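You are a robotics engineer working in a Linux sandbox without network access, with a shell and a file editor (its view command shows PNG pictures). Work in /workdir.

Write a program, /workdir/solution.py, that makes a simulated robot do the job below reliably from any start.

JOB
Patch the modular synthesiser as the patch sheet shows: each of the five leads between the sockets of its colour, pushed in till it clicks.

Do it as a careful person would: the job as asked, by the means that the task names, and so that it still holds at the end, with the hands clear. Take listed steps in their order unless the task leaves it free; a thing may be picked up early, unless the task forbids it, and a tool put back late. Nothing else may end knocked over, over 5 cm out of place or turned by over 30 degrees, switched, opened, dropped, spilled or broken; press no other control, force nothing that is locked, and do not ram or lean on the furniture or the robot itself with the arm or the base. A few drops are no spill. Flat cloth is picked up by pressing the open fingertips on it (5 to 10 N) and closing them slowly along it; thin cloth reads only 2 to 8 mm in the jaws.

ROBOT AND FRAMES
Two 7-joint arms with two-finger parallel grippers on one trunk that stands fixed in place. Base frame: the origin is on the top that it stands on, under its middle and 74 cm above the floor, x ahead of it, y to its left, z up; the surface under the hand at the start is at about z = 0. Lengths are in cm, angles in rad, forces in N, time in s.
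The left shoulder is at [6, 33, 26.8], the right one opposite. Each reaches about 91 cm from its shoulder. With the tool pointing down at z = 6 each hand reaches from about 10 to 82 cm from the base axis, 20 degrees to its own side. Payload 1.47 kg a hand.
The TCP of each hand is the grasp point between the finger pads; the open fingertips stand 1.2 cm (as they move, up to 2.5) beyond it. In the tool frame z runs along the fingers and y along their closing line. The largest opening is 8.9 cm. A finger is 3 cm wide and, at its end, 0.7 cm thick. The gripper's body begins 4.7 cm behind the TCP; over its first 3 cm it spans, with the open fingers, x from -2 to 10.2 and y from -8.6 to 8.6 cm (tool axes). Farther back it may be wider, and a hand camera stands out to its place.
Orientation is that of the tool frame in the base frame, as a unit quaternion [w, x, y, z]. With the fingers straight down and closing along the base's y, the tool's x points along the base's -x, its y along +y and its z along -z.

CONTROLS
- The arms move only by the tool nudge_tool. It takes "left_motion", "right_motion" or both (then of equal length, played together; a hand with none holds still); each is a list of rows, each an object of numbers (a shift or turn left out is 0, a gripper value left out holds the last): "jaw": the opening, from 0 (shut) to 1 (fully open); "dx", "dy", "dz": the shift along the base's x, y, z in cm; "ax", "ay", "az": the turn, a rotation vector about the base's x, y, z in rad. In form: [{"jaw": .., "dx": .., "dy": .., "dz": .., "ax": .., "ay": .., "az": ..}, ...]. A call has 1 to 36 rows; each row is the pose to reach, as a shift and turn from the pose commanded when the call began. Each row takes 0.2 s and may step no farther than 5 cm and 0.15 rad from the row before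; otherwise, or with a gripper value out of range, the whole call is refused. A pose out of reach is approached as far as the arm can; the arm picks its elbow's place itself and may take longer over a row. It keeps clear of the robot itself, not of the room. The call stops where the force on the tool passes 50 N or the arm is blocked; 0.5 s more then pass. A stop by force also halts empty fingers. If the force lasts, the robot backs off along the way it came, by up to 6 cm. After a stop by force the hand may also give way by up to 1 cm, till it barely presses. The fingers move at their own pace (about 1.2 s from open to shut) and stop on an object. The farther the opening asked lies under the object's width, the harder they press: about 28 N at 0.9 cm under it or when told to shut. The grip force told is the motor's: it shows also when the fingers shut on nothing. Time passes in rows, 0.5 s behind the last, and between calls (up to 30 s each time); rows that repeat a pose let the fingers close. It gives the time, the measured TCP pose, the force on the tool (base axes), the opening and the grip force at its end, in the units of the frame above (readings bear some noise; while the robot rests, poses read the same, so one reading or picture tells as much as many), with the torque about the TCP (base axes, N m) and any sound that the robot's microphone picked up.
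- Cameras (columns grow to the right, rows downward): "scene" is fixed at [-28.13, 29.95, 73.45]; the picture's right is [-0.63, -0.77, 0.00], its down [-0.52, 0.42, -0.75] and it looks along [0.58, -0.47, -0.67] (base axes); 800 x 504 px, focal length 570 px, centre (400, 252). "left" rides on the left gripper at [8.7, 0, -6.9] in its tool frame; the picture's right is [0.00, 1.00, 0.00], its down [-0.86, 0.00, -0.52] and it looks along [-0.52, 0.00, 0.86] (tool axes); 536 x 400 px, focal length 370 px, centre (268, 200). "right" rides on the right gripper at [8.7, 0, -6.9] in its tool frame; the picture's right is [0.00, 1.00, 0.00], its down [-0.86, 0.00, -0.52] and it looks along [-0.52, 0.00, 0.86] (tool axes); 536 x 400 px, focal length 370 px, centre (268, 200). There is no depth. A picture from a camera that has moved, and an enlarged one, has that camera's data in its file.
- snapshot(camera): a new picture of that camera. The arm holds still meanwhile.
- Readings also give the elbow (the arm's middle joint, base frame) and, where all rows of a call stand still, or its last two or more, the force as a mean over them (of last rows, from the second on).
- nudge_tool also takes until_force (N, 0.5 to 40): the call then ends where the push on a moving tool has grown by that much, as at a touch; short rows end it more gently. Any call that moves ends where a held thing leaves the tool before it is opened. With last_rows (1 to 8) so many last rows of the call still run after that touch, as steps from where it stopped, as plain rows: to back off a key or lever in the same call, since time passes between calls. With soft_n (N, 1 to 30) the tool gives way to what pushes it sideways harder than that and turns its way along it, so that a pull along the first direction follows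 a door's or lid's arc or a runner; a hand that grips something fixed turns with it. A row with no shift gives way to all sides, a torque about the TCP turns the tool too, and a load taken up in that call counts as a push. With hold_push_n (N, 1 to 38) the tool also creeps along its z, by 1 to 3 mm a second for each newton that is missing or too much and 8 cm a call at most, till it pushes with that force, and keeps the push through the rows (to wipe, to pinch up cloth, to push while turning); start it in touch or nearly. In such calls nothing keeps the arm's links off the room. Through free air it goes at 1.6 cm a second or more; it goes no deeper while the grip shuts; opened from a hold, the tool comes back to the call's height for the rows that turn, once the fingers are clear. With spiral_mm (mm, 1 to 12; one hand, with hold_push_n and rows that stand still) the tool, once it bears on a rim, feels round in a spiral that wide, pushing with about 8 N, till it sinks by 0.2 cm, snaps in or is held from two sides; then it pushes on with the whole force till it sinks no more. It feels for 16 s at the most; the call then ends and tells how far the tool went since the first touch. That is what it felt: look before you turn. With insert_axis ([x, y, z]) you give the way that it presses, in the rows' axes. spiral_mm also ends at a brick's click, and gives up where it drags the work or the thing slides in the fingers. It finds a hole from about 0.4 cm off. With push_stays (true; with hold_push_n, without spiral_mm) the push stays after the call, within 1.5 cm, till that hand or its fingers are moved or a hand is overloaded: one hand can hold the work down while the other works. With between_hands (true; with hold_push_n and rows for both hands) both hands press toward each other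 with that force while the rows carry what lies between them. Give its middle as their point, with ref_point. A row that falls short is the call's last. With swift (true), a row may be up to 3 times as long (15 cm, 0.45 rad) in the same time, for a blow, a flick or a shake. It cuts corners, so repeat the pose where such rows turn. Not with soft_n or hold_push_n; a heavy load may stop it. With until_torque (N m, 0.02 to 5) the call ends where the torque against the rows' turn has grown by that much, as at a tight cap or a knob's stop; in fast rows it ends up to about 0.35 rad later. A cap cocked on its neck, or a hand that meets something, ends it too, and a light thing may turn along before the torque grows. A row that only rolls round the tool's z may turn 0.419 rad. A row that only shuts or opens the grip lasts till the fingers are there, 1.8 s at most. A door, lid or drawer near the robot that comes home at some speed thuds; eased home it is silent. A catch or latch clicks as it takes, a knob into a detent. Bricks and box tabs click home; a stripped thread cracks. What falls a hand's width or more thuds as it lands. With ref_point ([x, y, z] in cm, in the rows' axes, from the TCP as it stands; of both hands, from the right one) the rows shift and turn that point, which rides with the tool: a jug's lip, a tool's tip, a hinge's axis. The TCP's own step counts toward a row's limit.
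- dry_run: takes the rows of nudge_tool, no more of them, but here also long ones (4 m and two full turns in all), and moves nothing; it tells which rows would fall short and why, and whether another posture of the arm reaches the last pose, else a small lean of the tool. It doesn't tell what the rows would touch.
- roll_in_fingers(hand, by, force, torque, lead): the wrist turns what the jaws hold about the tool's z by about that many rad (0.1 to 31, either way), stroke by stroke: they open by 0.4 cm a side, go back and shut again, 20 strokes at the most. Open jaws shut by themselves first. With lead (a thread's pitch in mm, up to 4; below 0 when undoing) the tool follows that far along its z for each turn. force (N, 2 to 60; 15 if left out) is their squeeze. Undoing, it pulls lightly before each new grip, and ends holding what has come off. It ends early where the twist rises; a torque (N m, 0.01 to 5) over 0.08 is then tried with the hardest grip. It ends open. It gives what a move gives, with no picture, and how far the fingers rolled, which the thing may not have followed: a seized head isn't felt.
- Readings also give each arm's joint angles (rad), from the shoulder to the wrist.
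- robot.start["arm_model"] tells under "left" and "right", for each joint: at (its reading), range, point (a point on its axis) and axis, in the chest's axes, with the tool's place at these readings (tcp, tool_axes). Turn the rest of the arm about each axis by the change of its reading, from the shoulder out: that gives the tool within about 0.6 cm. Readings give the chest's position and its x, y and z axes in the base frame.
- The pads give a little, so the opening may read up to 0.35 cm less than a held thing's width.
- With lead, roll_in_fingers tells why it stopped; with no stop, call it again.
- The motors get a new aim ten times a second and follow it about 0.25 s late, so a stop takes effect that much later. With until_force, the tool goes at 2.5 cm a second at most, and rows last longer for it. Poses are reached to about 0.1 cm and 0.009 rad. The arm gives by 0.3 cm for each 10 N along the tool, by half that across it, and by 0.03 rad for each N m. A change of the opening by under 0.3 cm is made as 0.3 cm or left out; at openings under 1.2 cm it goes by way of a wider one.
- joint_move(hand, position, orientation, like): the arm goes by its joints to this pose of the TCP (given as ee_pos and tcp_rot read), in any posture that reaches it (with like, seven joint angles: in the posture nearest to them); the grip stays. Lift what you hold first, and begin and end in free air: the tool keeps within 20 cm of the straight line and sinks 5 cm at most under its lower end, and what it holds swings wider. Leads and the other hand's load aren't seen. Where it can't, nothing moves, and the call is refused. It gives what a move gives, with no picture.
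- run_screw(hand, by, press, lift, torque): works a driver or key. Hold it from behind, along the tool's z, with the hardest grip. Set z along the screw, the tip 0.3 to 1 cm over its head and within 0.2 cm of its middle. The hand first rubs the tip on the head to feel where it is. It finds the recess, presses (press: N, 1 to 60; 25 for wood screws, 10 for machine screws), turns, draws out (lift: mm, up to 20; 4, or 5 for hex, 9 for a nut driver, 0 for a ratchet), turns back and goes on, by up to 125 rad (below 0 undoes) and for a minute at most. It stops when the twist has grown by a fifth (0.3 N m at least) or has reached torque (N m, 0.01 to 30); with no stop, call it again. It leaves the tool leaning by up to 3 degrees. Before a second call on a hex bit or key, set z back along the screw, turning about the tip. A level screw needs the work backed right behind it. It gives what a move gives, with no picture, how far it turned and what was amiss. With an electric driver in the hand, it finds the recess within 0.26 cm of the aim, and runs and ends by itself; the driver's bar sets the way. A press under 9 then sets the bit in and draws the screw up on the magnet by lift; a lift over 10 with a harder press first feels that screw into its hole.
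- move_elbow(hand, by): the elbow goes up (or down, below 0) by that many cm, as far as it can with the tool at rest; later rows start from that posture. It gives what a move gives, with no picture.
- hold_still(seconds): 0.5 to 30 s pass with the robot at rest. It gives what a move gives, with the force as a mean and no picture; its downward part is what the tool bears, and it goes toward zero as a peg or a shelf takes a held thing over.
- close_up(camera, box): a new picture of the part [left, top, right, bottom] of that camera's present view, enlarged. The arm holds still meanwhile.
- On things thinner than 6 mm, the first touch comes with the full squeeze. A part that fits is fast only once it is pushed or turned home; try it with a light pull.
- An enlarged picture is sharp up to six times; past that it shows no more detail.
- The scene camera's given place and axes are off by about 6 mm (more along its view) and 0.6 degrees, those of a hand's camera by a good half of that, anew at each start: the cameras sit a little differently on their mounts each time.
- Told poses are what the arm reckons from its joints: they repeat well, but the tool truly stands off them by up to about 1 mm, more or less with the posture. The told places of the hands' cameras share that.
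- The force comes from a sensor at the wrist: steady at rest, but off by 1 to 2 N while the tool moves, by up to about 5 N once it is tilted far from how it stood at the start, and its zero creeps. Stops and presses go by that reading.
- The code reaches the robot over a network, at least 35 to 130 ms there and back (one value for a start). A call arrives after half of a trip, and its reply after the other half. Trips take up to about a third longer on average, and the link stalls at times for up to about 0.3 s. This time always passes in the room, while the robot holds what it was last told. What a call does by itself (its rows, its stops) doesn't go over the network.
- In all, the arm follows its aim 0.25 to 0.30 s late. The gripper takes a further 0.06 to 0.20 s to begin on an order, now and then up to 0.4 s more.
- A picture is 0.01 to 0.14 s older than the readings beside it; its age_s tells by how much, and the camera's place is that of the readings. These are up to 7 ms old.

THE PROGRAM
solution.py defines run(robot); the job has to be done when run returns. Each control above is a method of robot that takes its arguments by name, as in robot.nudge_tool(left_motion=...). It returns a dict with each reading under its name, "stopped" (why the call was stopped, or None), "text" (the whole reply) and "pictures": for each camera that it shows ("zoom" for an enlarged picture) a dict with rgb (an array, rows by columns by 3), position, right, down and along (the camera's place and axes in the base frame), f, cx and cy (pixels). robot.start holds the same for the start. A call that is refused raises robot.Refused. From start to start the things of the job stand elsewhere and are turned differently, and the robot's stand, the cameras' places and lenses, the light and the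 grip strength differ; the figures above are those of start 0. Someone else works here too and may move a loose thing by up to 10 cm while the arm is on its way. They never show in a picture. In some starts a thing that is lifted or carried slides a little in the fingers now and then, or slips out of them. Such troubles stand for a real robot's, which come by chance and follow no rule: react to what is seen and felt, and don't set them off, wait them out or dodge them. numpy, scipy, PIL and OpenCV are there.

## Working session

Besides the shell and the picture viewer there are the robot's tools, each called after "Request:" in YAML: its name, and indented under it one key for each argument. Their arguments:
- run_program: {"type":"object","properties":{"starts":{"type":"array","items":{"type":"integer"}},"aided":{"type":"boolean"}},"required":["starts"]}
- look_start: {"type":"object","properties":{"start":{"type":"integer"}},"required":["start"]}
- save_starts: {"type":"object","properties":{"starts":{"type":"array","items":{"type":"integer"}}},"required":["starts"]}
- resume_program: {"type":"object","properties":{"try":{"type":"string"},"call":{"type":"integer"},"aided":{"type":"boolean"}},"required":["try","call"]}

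Start 0 reads:
time: 0.0
left_ee_pos: [39.18, -0.34, 28.01]
left_tcp_rot: [0.0, -0.001, 1.0, 0.0]
left_wrist_force: [0.0, 0.0, 0.0]
left_moment: [0.0, 0.0, 0.0]
left_grip_width: 8.89
left_grip_force: 0.0
left_joint angles: [0.672, -0.026, 0.115, 1.92, 0.003, 1.246, -2.354]
left_elbow: [9.1, 29.79, 56.19]
right_ee_pos: [34.42, -40.82, 35.4]
right_tcp_rot: [0.0, 0.0, 1.0, 0.0]
right_wrist_force: [0.0, 0.0, 0.0]
right_moment: [0.0, 0.0, 0.0]
right_grip_width: 8.89
right_grip_force: 0.0
right_joint angles: [-0.906, -0.7, 0.415, 2.218, 0.264, 1.58, 2.564]
right_elbow: [-1.69, -19.73, 52.3]
chest position: [-0.01, -0.0, 26.8]
chest axes: [[1.0, 0.0004, 0.0], [-0.0004, 1.0, 0.0], [0.0, 0.0, 1.0]]
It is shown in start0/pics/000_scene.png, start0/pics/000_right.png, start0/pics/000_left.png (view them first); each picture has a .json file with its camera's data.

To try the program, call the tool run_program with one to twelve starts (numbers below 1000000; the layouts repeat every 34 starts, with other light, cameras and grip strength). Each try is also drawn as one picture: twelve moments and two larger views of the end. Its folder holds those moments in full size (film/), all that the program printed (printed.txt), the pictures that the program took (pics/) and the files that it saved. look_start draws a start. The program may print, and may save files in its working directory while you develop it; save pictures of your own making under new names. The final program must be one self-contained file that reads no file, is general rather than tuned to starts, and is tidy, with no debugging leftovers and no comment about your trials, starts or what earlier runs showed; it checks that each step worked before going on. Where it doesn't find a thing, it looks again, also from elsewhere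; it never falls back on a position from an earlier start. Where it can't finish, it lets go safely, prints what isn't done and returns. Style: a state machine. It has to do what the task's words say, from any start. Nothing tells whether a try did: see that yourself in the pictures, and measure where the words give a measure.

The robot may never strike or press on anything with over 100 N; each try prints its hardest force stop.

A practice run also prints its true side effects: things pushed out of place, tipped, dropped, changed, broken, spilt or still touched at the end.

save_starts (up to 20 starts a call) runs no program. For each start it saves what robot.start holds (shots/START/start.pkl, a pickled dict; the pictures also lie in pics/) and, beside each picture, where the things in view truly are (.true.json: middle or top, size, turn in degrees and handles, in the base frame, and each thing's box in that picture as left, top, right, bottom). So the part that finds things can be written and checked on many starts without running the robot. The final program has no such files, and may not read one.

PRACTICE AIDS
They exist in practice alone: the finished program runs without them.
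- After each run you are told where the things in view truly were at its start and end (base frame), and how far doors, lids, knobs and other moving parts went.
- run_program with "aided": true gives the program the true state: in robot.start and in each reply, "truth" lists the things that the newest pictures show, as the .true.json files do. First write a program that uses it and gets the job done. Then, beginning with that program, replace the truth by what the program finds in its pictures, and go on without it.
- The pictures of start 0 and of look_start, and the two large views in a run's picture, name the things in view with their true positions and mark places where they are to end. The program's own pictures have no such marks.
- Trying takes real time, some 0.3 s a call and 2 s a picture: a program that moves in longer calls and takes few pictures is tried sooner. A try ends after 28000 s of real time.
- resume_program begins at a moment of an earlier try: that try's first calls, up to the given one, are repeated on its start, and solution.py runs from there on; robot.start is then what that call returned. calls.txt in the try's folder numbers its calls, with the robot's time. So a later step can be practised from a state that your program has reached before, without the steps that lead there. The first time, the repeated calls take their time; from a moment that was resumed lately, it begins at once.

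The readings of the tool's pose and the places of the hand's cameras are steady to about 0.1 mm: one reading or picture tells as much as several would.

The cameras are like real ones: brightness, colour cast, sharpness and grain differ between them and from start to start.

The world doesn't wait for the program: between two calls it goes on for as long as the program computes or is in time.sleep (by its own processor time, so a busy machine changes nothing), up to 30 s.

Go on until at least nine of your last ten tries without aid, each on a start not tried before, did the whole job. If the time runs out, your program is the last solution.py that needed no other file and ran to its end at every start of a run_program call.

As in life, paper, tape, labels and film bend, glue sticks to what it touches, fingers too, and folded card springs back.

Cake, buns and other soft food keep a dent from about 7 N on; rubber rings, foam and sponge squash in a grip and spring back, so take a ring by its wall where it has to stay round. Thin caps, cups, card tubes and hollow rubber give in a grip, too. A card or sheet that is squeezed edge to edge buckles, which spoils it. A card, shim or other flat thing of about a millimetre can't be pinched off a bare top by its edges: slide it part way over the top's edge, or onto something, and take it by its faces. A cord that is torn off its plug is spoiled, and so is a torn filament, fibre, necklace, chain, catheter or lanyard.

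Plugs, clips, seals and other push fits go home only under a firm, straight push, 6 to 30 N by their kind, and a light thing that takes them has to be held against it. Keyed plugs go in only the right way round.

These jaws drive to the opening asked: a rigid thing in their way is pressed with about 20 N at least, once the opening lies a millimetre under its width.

```bash
cd /workdir; ls -laR . | head -50; cat start0/pics/*.json; nproc; free -g; python3 -c "import cv2, scipy, numpy, sys; print(cv2.__version__, scipy.__version__, numpy.__version__, sys.version)"
```

```text
.:
total 16
drwxr-xr-x  4 agent agent 4096 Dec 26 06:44 .
drwxr-xr-x 22 root  root  4096 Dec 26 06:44 ..
drwxr-xr-x  2 agent agent 4096 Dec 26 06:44 pics
drwxr-xr-x  3 agent agent 4096 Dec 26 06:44 start0

./pics:
total 8
drwxr-xr-x 2 agent agent 4096 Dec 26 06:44 .
drwxr-xr-x 4 agent agent 4096 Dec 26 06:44 ..

./start0:
total 12
drwxr-xr-x 3 agent agent 4096 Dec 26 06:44 .
drwxr-xr-x 4 agent agent 4096 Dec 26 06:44 ..
drwxr-xr-x 2 agent agent 4096 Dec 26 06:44 pics

./start0/pics:
total 1156
drwxr-xr-x 2 agent agent   4096 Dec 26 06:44 .
drwxr-xr-x 3 agent agent   4096 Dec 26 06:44 ..
-rw-r--r-- 1 agent agent    192 Jan  1  1970 000_left.json
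-rw-r--r-- 1 agent agent 304243 Jan  1  1970 000_left.png
-rw-r--r-- 1 agent agent    195 Jan  1  1970 000_right.json
-rw-r--r-- 1 agent agent 230662 Jan  1  1970 000_right.png
-rw-r--r-- 1 agent agent    197 Jan  1  1970 000_scene.json
-rw-r--r-- 1 agent agent 622141 Jan  1  1970 000_scene.png
{"position": [30.45, -0.3, 34.99], "right": [-0.0006, 1.0, -0.0009], "down": [0.8553, 0.001, 0.5181], "along": [0.5181, -0.0005, -0.8553], "f": 369.6, "cx": 268.0, "cy": 200.0, "age_s": 0.029}{"position": [25.77, -40.83, 42.33], "right": [-0.0001, 1.0, -0.0005], "down": [0.8556, 0.0004, 0.5177], "along": [0.5177, -0.0004, -0.8556], "f": 369.6, "cx": 268.0, "cy": 200.0, "age_s": 0.029}{"position": [-28.13, 29.95, 73.45], "right": [-0.6335, -0.7738, 0.0], "down": [-0.5158, 0.4223, -0.7454], "along": [0.5768, -0.4722, -0.6666], "f": 569.9, "cx": 400.0, "cy": 252.0, "age_s": 0.072}2
               total        used        free      shared  buff/cache   available
Mem:               3           0           3           0           0           3
Swap:              0           0           0
4.12.0 1.16.1 2.3.5 3.13.15 (main, Aug  5 2026, 12:25:43) [GCC 15.3.0]
```

View /workdir/start0/pics/000_scene.png

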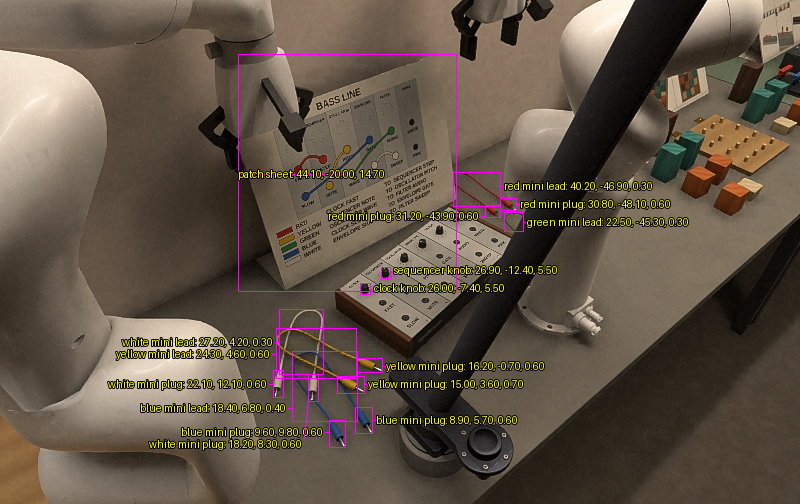

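View /workdir/start0/pics/000_left.png

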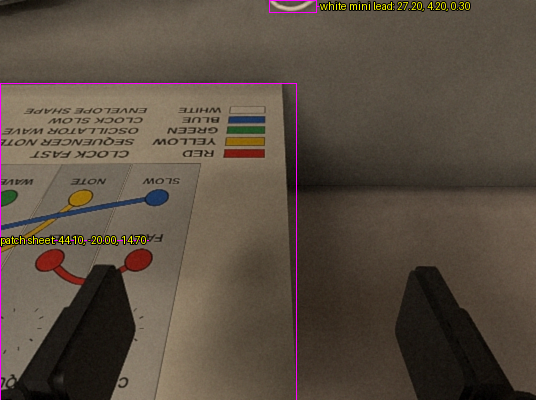

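View /workdir/start0/pics/000_right.png

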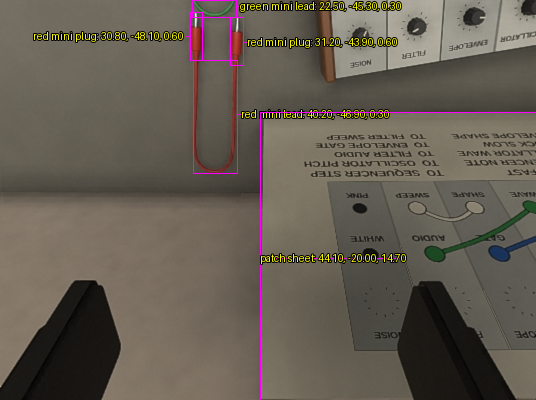

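Request:
save_starts:
  starts: [0,1,2,3,4,5,6,7,8,9,10,11,12,13,14,15,16,17,18,19]

```text
shots/0: start.pkl, pics/000_scene.true.json, pics/000_right.true.json, pics/000_left.true.json
shots/1: start.pkl, pics/000_scene.true.json, pics/000_right.true.json, pics/000_left.true.json
shots/2: start.pkl, pics/000_scene.true.json, pics/000_right.true.json, pics/000_left.true.json
shots/3: start.pkl, pics/000_scene.true.json, pics/000_right.true.json, pics/000_left.true.json
shots/4: start.pkl, pics/000_scene.true.json, pics/000_right.true.json, pics/000_left.true.json
shots/5: start.pkl, pics/000_scene.true.json, pics/000_right.true.json, pics/000_left.true.json
shots/6: start.pkl, pics/000_scene.true.json, pics/000_right.true.json, pics/000_left.true.json
shots/7: start.pkl, pics/000_scene.true.json, pics/000_right.true.json, pics/000_left.true.json
shots/8: start.pkl, pics/000_scene.true.json, pics/000_right.true.json, pics/000_left.true.json
shots/9: start.pkl, pics/000_scene.true.json, pics/000_right.true.json, pics/000_left.true.json
shots/10: start.pkl, pics/000_scene.true.json, pics/000_right.true.json, pics/000_left.true.json
shots/11: start.pkl, pics/000_scene.true.json, pics/000_right.true.json, pics/000_left.true.json
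shots/12: start.pkl, pics/000_scene.true.json, pics/000_right.true.json, pics/000_left.true.json
shots/13: start.pkl, pics/000_scene.true.json, pics/000_right.true.json, pics/000_left.true.json
shots/14: start.pkl, pics/000_scene.true.json, pics/000_right.true.json, pics/000_left.true.json
shots/15: start.pkl, pics/000_scene.true.json, pics/000_right.true.json, pics/000_left.true.json
shots/16: start.pkl, pics/000_scene.true.json, pics/000_right.true.json, pics/000_left.true.json
shots/17: start.pkl, pics/000_scene.true.json, pics/000_right.true.json, pics/000_left.true.json
shots/18: start.pkl, pics/000_scene.true.json, pics/000_right.true.json, pics/000_left.true.json
shots/19: start.pkl, pics/000_scene.true.json, pics/000_right.true.json, pics/000_left.true.json
```

Request:
look_start:
  start: 1

```text
time: 0.0
left_ee_pos: [38.09, 9.1, 36.64]
left_tcp_rot: [0.001, 0.0, 1.0, 0.0]
left_wrist_force: [0.0, 0.0, 0.0]
left_moment: [0.0, 0.0, 0.0]
left_grip_width: 8.87
left_grip_force: 0.1
left_joint angles: [0.707, -0.258, -0.056, 1.913, -0.014, 1.485, -2.489]
left_elbow: [4.4, 34.81, 56.5]
right_ee_pos: [34.63, -18.28, 35.05]
right_tcp_rot: [0.0, 0.001, 1.0, 0.0]
right_wrist_force: [0.0, 0.0, 0.0]
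right_moment: [0.0, 0.0, 0.0]
right_grip_width: 8.87
right_grip_force: 0.0
right_joint angles: [1.075, -0.595, -0.424, 2.171, -0.234, 1.525, -2.412]
right_elbow: [2.01, -45.01, 53.69]
chest position: [0.0, 0.01, 26.81]
chest axes: [[1.0, 0.0, 0.0], [0.0, 1.0, 0.0], [0.0, 0.0, 1.0]]
pictures: runs/002_start1/pics/000_scene.png, runs/002_start1/pics/000_right.png, runs/002_start1/pics/000_left.png
```

```bash
cd /workdir; ls shots/0 shots/0/pics; cat shots/0/pics/000_scene.true.json; echo; cat shots/0/pics/000_right.true.json; echo; python3 -c "
import pickle
d=pickle.load(open('shots/0/start.pkl','rb'))
for k,v in d.items():
    if k!='pictures': print(k,':',v)
for k,v in d['pictures'].items(): print(k,{a:(b if a!='rgb' else b.shape) for a,b in v.items()})
"
```

```text
shots/0:
pics
start.pkl

shots/0/pics:
000_left.json
000_left.png
000_left.true.json
000_right.json
000_right.png
000_right.true.json
000_scene.json
000_scene.png
000_scene.true.json
{"time_s": 0.0, "things": [{"name": "red mini lead", "centre": [40.2, -46.9, 0.3], "corners": [[33.0, -48.3, 0.6], [45.9, -49.0, 0.2], [46.2, -46.0, 0.2], [33.4, -44.1, 0.6]], "top_z": 0.6, "box": [453, 172, 500, 206]}, {"name": "red mini plug", "centre": [31.2, -43.9, 0.6], "size": [1.3, 1.3, 4.6], "yaw": -96.0, "tilt": 90, "foot_top_z": [-0.2, 1.4], "box": [485, 205, 500, 217]}, {"name": "red mini plug", "centre": [30.8, -48.1, 0.6], "size": [1.3, 1.3, 4.6], "yaw": -96.0, "tilt": 90, "foot_top_z": [-0.2, 1.4], "box": [500, 198, 516, 210]}, {"name": "yellow mini lead", "centre": [24.3, 4.6, 0.6], "corners": [[17.0, 4.4, 0.8], [18.2, 0.1, 0.6], [30.2, 5.1, 0.5], [29.5, 8.0, 0.6]], "top_z": 0.9, "box": [276, 328, 356, 378]}, {"name": "yellow mini plug", "centre": [15.0, 3.6, 0.7], "size": [1.3, 1.3, 4.6], "yaw": -68.0, "tilt":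 85, "foot_top_z": [-0.4, 1.7], "box": [337, 376, 364, 393]}, {"name": "yellow mini plug", "centre": [16.2, -0.7, 0.6], "size": [1.3, 1.3, 4.6], "yaw": -67.0, "tilt": 89, "foot_top_z": [-0.3, 1.5], "box": [356, 358, 382, 372]}, {"name": "green mini lead", "centre": [22.5, -45.3, 0.3], "corners": [[15.2, -46.0, 0.6], [28.0, -47.8, 0.2], [28.5, -44.9, 0.2], [16.0, -41.9, 0.6]], "top_z": 0.6, "box": [504, 212, 523, 231]}, {"name": "blue mini lead", "centre": [18.4, 6.8, 0.4], "corners": [[11.1, 5.3, 0.6], [24.0, 4.8, 0.6], [24.5, 7.8, 0.3], [11.8, 9.5, 0.6]], "top_z": 0.6, "box": [292, 351, 357, 421]}, {"name": "blue mini plug", "centre": [9.6, 9.8, 0.6], "size": [1.3, 1.3, 4.6], "yaw": -99.0, "tilt": 90, "foot_top_z": [-0.2, 1.4], "box": [329, 420, 345, 447]}, {"name": "blue mini plug", "centre": [8.9, 5.7, 0.6], "size": [1.3, 1.3, 4.6], "yaw": -99.0, "tilt": 90, "foot_top_z": [-0.2, 1.4], "box": [355, 407, 372, 433]}, {"name": "white mini lead", "centre": [27.2, 4.2, 0.3], "corners": [[19.9, 7.0, 0.6], [30.4, -0.8, 0.2], [32.5, 1.2, 0.2], [23.8, 10.7, 0.6]], "top_z": 0.6, "box": [279, 309, 323, 374]}, {"name": "white mini plug", "centre": [22.1, 12.1, 0.6], "size": [1.3, 1.3, 4.6], "yaw": -129.0, "tilt": 90, "foot_top_z": [-0.2, 1.4], "box": [273, 370, 283, 397]}, {"name": "white mini plug", "centre": [18.2, 8.3, 0.6], "size": [1.3, 1.3, 4.6], "yaw": -128.0, "tilt": 91, "foot_top_z": [-0.3, 1.5], "box": [308, 374, 318, 401]}, {"name": "patch sheet", "centre": [44.1, -20.0, 14.7], "size": [42.0, 10.6, 29.5], "yaw": -89.0, "tilt": 0, "foot_top_z": [0.0, 29.5], "box": [238, 54, 456, 291]}, {"name": "clock knob", "centre": [26.0, -7.4, 5.5], "handles": [[26.0, -7.4, 5.7]], "moves": "turns", "axis": [0.0, 0.0, -1.0], "pivot": [26.0, -7.4, 4.8], "now": 110.0, "shut_open": [0.0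, 300.0], "box": [360, 283, 370, 294]}, {"name": "sequencer knob", "centre": [26.9, -12.4, 5.5], "handles": [[26.9, -12.4, 5.7]], "moves": "turns", "axis": [0.0, 0.0, -1.0], "pivot": [26.9, -12.4, 4.8], "now": 190.0, "shut_open": [0.0, 300.0], "box": [381, 267, 390, 278]}]}
{"time_s": 0.0, "things": [{"name": "red mini lead", "centre": [40.2, -46.9, 0.3], "corners": [[33.0, -48.3, 0.6], [45.9, -49.0, 0.2], [46.2, -46.0, 0.2], [33.4, -44.1, 0.6]], "top_z": 0.6, "box": [193, 60, 237, 173]}, {"name": "red mini plug", "centre": [31.2, -43.9, 0.6], "size": [1.3, 1.3, 4.6], "yaw": -96.0, "tilt": 90, "foot_top_z": [-0.2, 1.4], "box": [230, 17, 243, 65]}, {"name": "red mini plug", "centre": [30.8, -48.1, 0.6], "size": [1.3, 1.3, 4.6], "yaw": -96.0, "tilt": 90, "foot_top_z": [-0.2, 1.4], "box": [190, 12, 202, 60]}, {"name": "yellow mini lead", "centre": [24.3, 4.6, 0.6], "corners": [[17.0, 4.4, 0.8], [18.2, 0.1, 0.6], [30.2, 5.1, 0.5], [29.5, 8.0, 0.6]], "top_z": 0.9}, {"name": "yellow mini plug", "centre": [15.0, 3.6, 0.7], "size": [1.3, 1.3, 4.6], "yaw": -68.0, "tilt": 85, "foot_top_z": [-0.4, 1.7]}, {"name": "yellow mini plug", "centre": [16.2, -0.7, 0.6], "size": [1.3, 1.3, 4.6], "yaw": -67.0, "tilt": 89, "foot_top_z": [-0.3, 1.5]}, {"name": "green mini lead", "centre": [22.5, -45.3, 0.3], "corners": [[15.2, -46.0, 0.6], [28.0, -47.8, 0.2], [28.5, -44.9, 0.2], [16.0, -41.9, 0.6]], "top_z": 0.6, "box": [192, 0, 236, 17]}, {"name": "blue mini lead", "centre": [18.4, 6.8, 0.4], "corners": [[11.1, 5.3, 0.6], [24.0, 4.8, 0.6], [24.5, 7.8, 0.3], [11.8, 9.5, 0.6]], "top_z": 0.6}, {"name": "blue mini plug", "centre": [9.6, 9.8, 0.6], "size": [1.3, 1.3, 4.6], "yaw": -99.0, "tilt": 90, "foot_top_z": [-0.2, 1.4]}, {"name": "blue mini plug", "centre": [8.9, 5.7, 0.6], "size": [1.3, 1.3,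 4.6], "yaw": -99.0, "tilt": 90, "foot_top_z": [-0.2, 1.4]}, {"name": "white mini lead", "centre": [27.2, 4.2, 0.3], "corners": [[19.9, 7.0, 0.6], [30.4, -0.8, 0.2], [32.5, 1.2, 0.2], [23.8, 10.7, 0.6]], "top_z": 0.6}, {"name": "white mini plug", "centre": [22.1, 12.1, 0.6], "size": [1.3, 1.3, 4.6], "yaw": -129.0, "tilt": 90, "foot_top_z": [-0.2, 1.4]}, {"name": "white mini plug", "centre": [18.2, 8.3, 0.6], "size": [1.3, 1.3, 4.6], "yaw": -128.0, "tilt": 91, "foot_top_z": [-0.3, 1.5]}, {"name": "patch sheet", "centre": [44.1, -20.0, 14.7], "size": [42.0, 10.6, 29.5], "yaw": -89.0, "tilt": 0, "foot_top_z": [0.0, 29.5], "box": [260, 112, 536, 400]}, {"name": "clock knob", "centre": [26.0, -7.4, 5.5], "handles": [[26.0, -7.4, 5.7]], "moves": "turns", "axis": [0.0, 0.0, -1.0], "pivot": [26.0, -7.4, 4.8], "now": 110.0, "shut_open": [0.0, 300.0]}, {"name": "sequencer knob", "centre": [26.9, -12.4, 5.5], "handles": [[26.9, -12.4, 5.7]], "moves": "turns", "axis": [0.0, 0.0, -1.0], "pivot": [26.9, -12.4, 4.8], "now": 190.0, "shut_open": [0.0, 300.0]}]}
stopped : None
text : time: 0.0
left_ee_pos: [39.18, -0.34, 28.01]
left_tcp_rot: [0.0, -0.001, 1.0, 0.0]
left_wrist_force: [0.0, 0.0, 0.0]
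left_moment: [0.0, 0.0, 0.0]
left_grip_width: 8.89
left_grip_force: 0.0
left_joint angles: [0.672, -0.026, 0.115, 1.92, 0.003, 1.246, -2.354]
left_elbow: [9.1, 29.79, 56.19]
right_ee_pos: [34.42, -40.82, 35.4]
right_tcp_rot: [0.0, 0.0, 1.0, 0.0]
right_wrist_force: [0.0, 0.0, 0.0]
right_moment: [0.0, 0.0, 0.0]
right_grip_width: 8.89
right_grip_force: 0.0
right_joint angles: [-0.906, -0.7, 0.415, 2.218, 0.264, 1.58, 2.564]
right_elbow: [-1.69, -19.73, 52.3]
chest position: [-0.01, -0.0, 26.8]
chest axes: [[1.0, 0.0004, 0.0], [-0.0004, 1.0, 0.0], [0.0, 0.0, 1.0]]
time : 0.0
left_ee_pos : [39.18, -0.34, 28.01]
left_tcp_rot : [0.0, -0.001, 1.0, 0.0]
left_wrist_force : [0.0, 0.0, 0.0]
left_moment : [0.0, 0.0, 0.0]
left_grip_width : 8.89
left_grip_force : 0.0
left_joint angles : [0.672, -0.026, 0.115, 1.92, 0.003, 1.246, -2.354]
left_elbow : [9.1, 29.79, 56.19]
right_ee_pos : [34.42, -40.82, 35.4]
right_tcp_rot : [0.0, 0.0, 1.0, 0.0]
right_wrist_force : [0.0, 0.0, 0.0]
right_moment : [0.0, 0.0, 0.0]
right_grip_width : 8.89
right_grip_force : 0.0
right_joint angles : [-0.906, -0.7, 0.415, 2.218, 0.264, 1.58, 2.564]
right_elbow : [-1.69, -19.73, 52.3]
chest position : [-0.01, -0.0, 26.8]
chest axes : [[1.0, 0.0004, 0.0], [-0.0004, 1.0, 0.0], [0.0, 0.0, 1.0]]
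arm_model : {'left': {'at': [0.67178, -0.02601, 0.11484, 1.92004, 0.00297, 1.24669, -2.3548], 'range': [[-3.05433, 3.05433], [-2.02458, 2.05949], [-3.05433, 3.05433], [-0.05236, 3.15905], [-3.05433, 3.05433], [-1.65806, 3.10669], [-3.05433, 3.05433]], 'point': [[6.0, 33.0, 0.0], [6.0, 33.0, 0.0], [5.4, 33.48, 29.29], [9.11, 29.76, 29.43], [33.79, 5.03, 25.89], [33.79, 5.03, 25.89], [39.17, -0.35, 16.2]], 'axis': [[0.0, 0.0, -1.0], [0.6224, 0.7827, 0.0], [0.0204, -0.0162, -0.9997], [0.708, 0.7062, 0.003], [-0.6702, 0.6707, 0.3178], [0.7074, 0.7068, 0.0002], [-0.0006, 0.0003, 1.0]], 'slides': [False, False, False, False, False, False, False], 'tcp': [39.17, -0.35, 1.22], 'tool_axes': [[-1.0, -0.0009, -0.0006], [-0.0009, 1.0, -0.0003], [0.0006, -0.0003, -1.0]]}, 'right': {'at': [-0.90513, -0.70023, 0.41591, 2.21884, 0.26354, 1.57882, 2.56389], 'range': [[-3.05433, 3.05433], [-2.02458, 2.05949], [-3.05433, 3.05433], [-0.05236, 3.15905], [-3.05433, 3.05433], [-1.65806, 3.10669], [-3.05433, 3.05433]], 'point': [[6.0, -33.0, 0.0], [6.0, -33.0, 0.0], [-5.66, -18.15, 22.41], [-1.72, -19.73, 25.5], [28.03, -36.69, 33.27], [28.03, -36.69, 33.27], [34.4, -40.84, 23.57]], 'axis': [[0.0, 0.0, 1.0], [0.7866, 0.6175, 0.0], [-0.3979, 0.5068, 0.7647], [0.5287, 0.8079, -0.2604], [0.838, -0.5457, 0.0083], [0.5457, 0.838, 0.0001], [0.0003, -0.0001, -1.0]], 'slides': [False, False, False, False, False, False, False], 'tcp': [34.4, -40.84, 8.59], 'tool_axes': [[-1.0, -0.0005, -0.0003], [-0.0005, 1.0, -0.0001], [0.0003, -0.0001, -1.0]]}}
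scene {'position': array([-28.13,  29.95,  73.45]), 'right': array([-0.6335, -0.7738,  0.    ]), 'down': array([-0.5158,  0.4223, -0.7454]), 'along': array([ 0.5768, -0.4722, -0.6666]), 'f': 569.9, 'cx': 400.0, 'cy': 252.0, 'age_s': 0.072, 'rgb': (504, 800, 3)}
right {'position': array([ 25.77, -40.83,  42.33]), 'right': array([-1.e-04,  1.e+00, -5.e-04]), 'down': array([8.556e-01, 4.000e-04, 5.177e-01]), 'along': array([ 5.177e-01, -4.000e-04, -8.556e-01]), 'f': 369.6, 'cx': 268.0, 'cy': 200.0, 'age_s': 0.029, 'rgb': (400, 536, 3)}
left {'position': array([30.45, -0.3 , 34.99]), 'right': array([-6.e-04,  1.e+00, -9.e-04]), 'down': array([0.8553, 0.001 , 0.5181]), 'along': array([ 5.181e-01, -5.000e-04, -8.553e-01]), 'f': 369.6, 'cx': 268.0, 'cy': 200.0, 'age_s': 0.029, 'rgb': (400, 536, 3)}
```

```bash
cd /workdir; mkdir -p tmp; cat > mont.py <<'E'
import sys, cv2, numpy as np
def mont(files, cols, out, scale=1.0, labels=None):
    ims=[cv2.imread(f) if isinstance(f,str) else f for f in files]
    ims=[cv2.resize(i,None,fx=scale,fy=scale,interpolation=cv2.INTER_AREA if scale<1 else cv2.INTER_CUBIC) for i in ims]
    h=max(i.shape[0] for i in ims); w=max(i.shape[1] for i in ims)
    rows=(len(ims)+cols-1)//cols
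    M=np.zeros((rows*h,cols*w,3),np.uint8)
    for k,i in enumerate(ims):
        r,c=divmod(k,cols); M[r*h:r*h+i.shape[0],c*w:c*w+i.shape[1]]=i
        if labels: cv2.putText(M,str(labels[k]),(c*w+3,r*h+14),0,0.5,(0,255,255),1)
    cv2.imwrite(out,M)
if __name__=='__main__':
    mont(sys.argv[4:],int(sys.argv[2]),sys.argv[1],float(sys.argv[3]),[f.split('/')[-1][:-4] for f in sys.argv[4:]])
E
python3 mont.py tmp/m.png 2 1 shots/{0,1,2,3,4,5}/pics/000_scene.png
```

```text
(no output)
```

View /workdir/tmp/m.png

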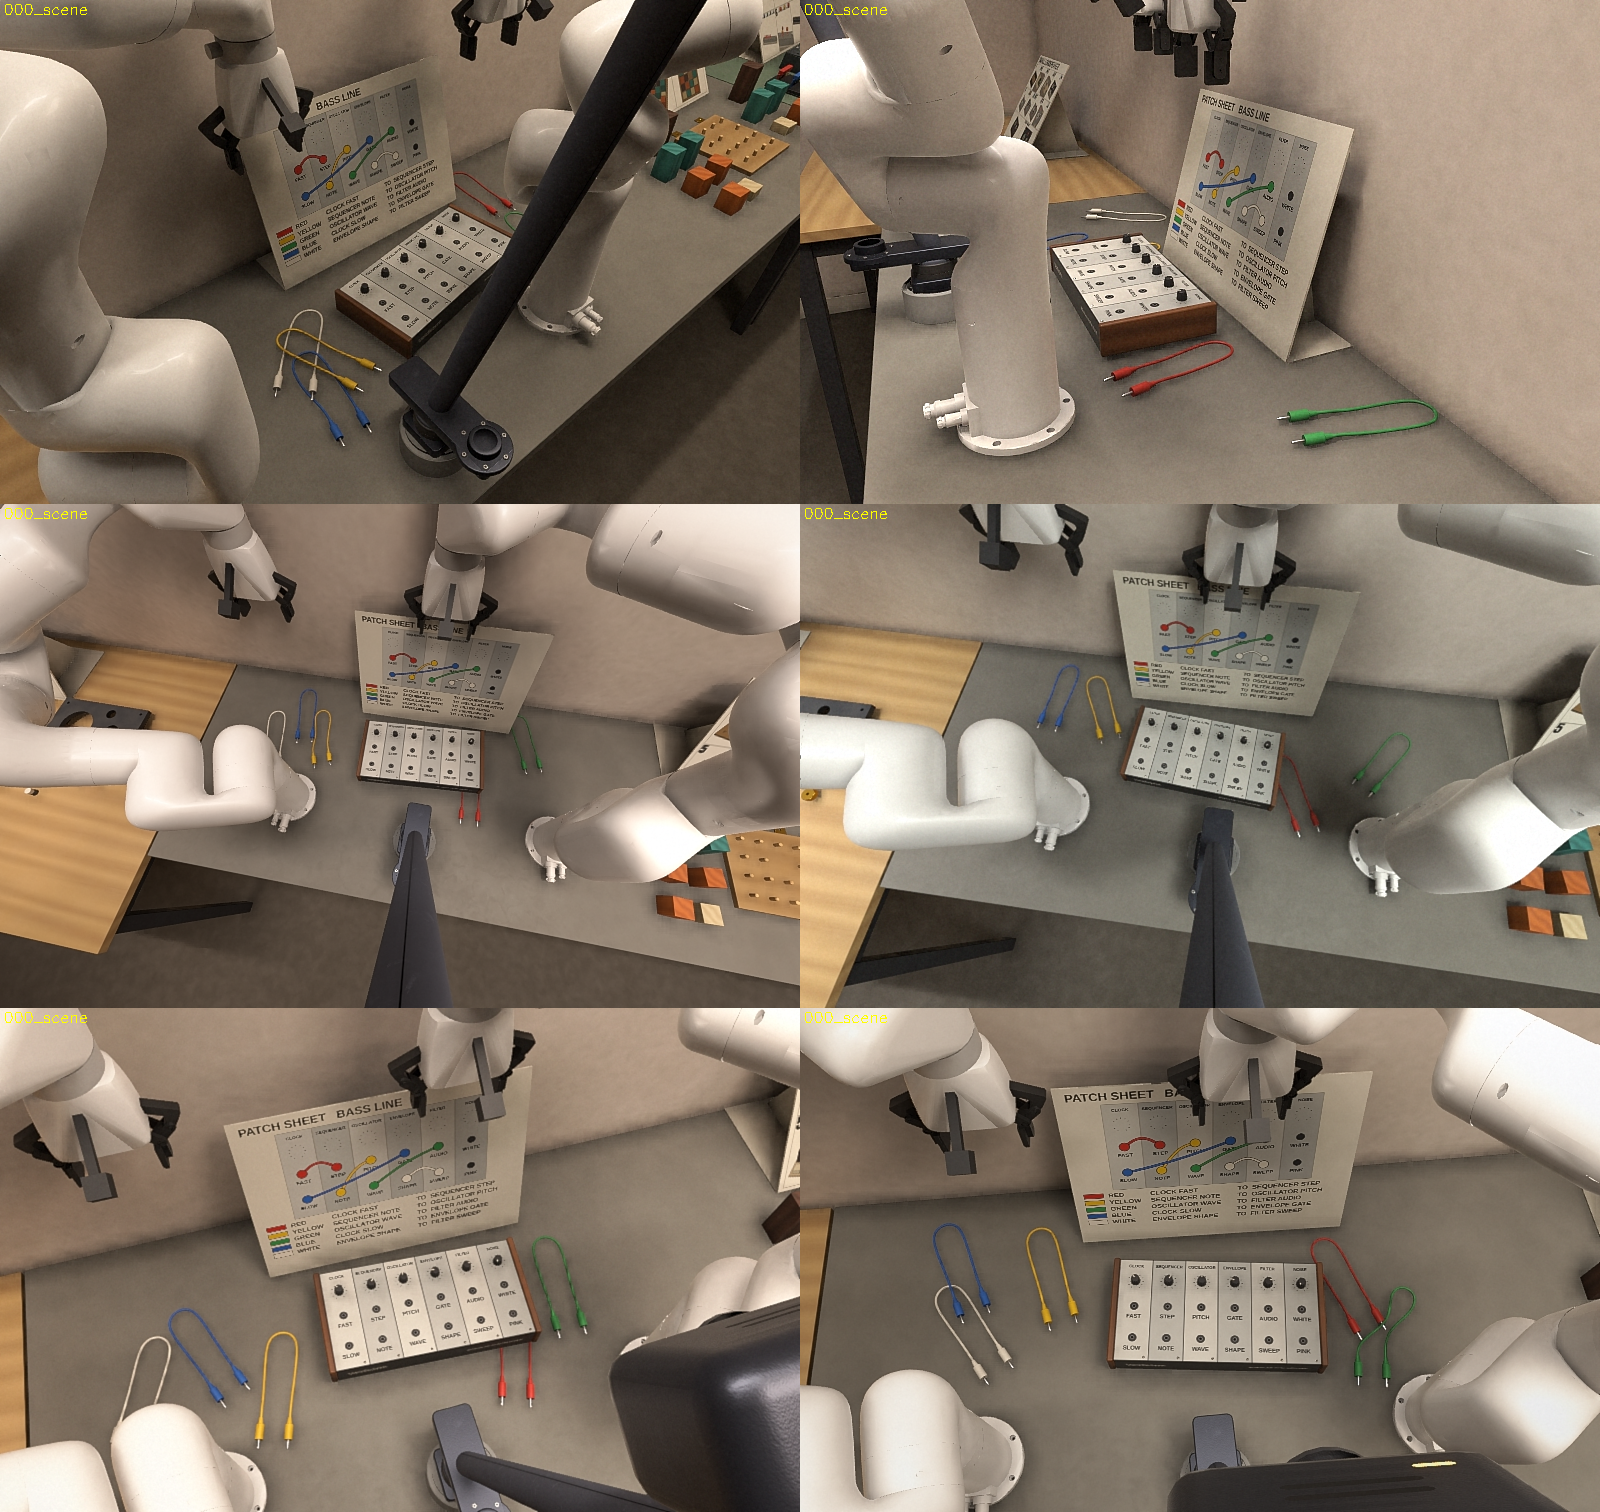

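Request:
save_starts:
  starts: [20,21,22,23,24,25,26,27,28,29,30,31,32,33,34,35,36,37,38,39]

```text
shots/20: start.pkl, pics/000_scene.true.json, pics/000_right.true.json, pics/000_left.true.json
shots/21: start.pkl, pics/000_scene.true.json, pics/000_right.true.json, pics/000_left.true.json
shots/22: start.pkl, pics/000_scene.true.json, pics/000_right.true.json, pics/000_left.true.json
shots/23: start.pkl, pics/000_scene.true.json, pics/000_right.true.json, pics/000_left.true.json
shots/24: start.pkl, pics/000_scene.true.json, pics/000_right.true.json, pics/000_left.true.json
shots/25: start.pkl, pics/000_scene.true.json, pics/000_right.true.json, pics/000_left.true.json
shots/26: start.pkl, pics/000_scene.true.json, pics/000_right.true.json, pics/000_left.true.json
shots/27: start.pkl, pics/000_scene.true.json, pics/000_right.true.json, pics/000_left.true.json
shots/28: start.pkl, pics/000_scene.true.json, pics/000_right.true.json, pics/000_left.true.json
shots/29: start.pkl, pics/000_scene.true.json, pics/000_right.true.json, pics/000_left.true.json
shots/30: start.pkl, pics/000_scene.true.json, pics/000_right.true.json, pics/000_left.true.json
shots/31: start.pkl, pics/000_scene.true.json, pics/000_right.true.json, pics/000_left.true.json
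shots/32: start.pkl, pics/000_scene.true.json, pics/000_right.true.json, pics/000_left.true.json
shots/33: start.pkl, pics/000_scene.true.json, pics/000_right.true.json, pics/000_left.true.json
shots/34: start.pkl, pics/000_scene.true.json, pics/000_right.true.json, pics/000_left.true.json
shots/35: start.pkl, pics/000_scene.true.json, pics/000_right.true.json, pics/000_left.true.json
shots/36: start.pkl, pics/000_scene.true.json, pics/000_right.true.json, pics/000_left.true.json
shots/37: start.pkl, pics/000_scene.true.json, pics/000_right.true.json, pics/000_left.true.json
shots/38: start.pkl, pics/000_scene.true.json, pics/000_right.true.json, pics/000_left.true.json
shots/39: start.pkl, pics/000_scene.true.json, pics/000_right.true.json, pics/000_left.true.json
```

```bash
cd /workdir; python3 mont.py tmp/m.png 3 0.8 shots/{6,7,8,9,10,11,12,13,14,15,16,17}/pics/000_scene.png
```

```text
(no output)
```

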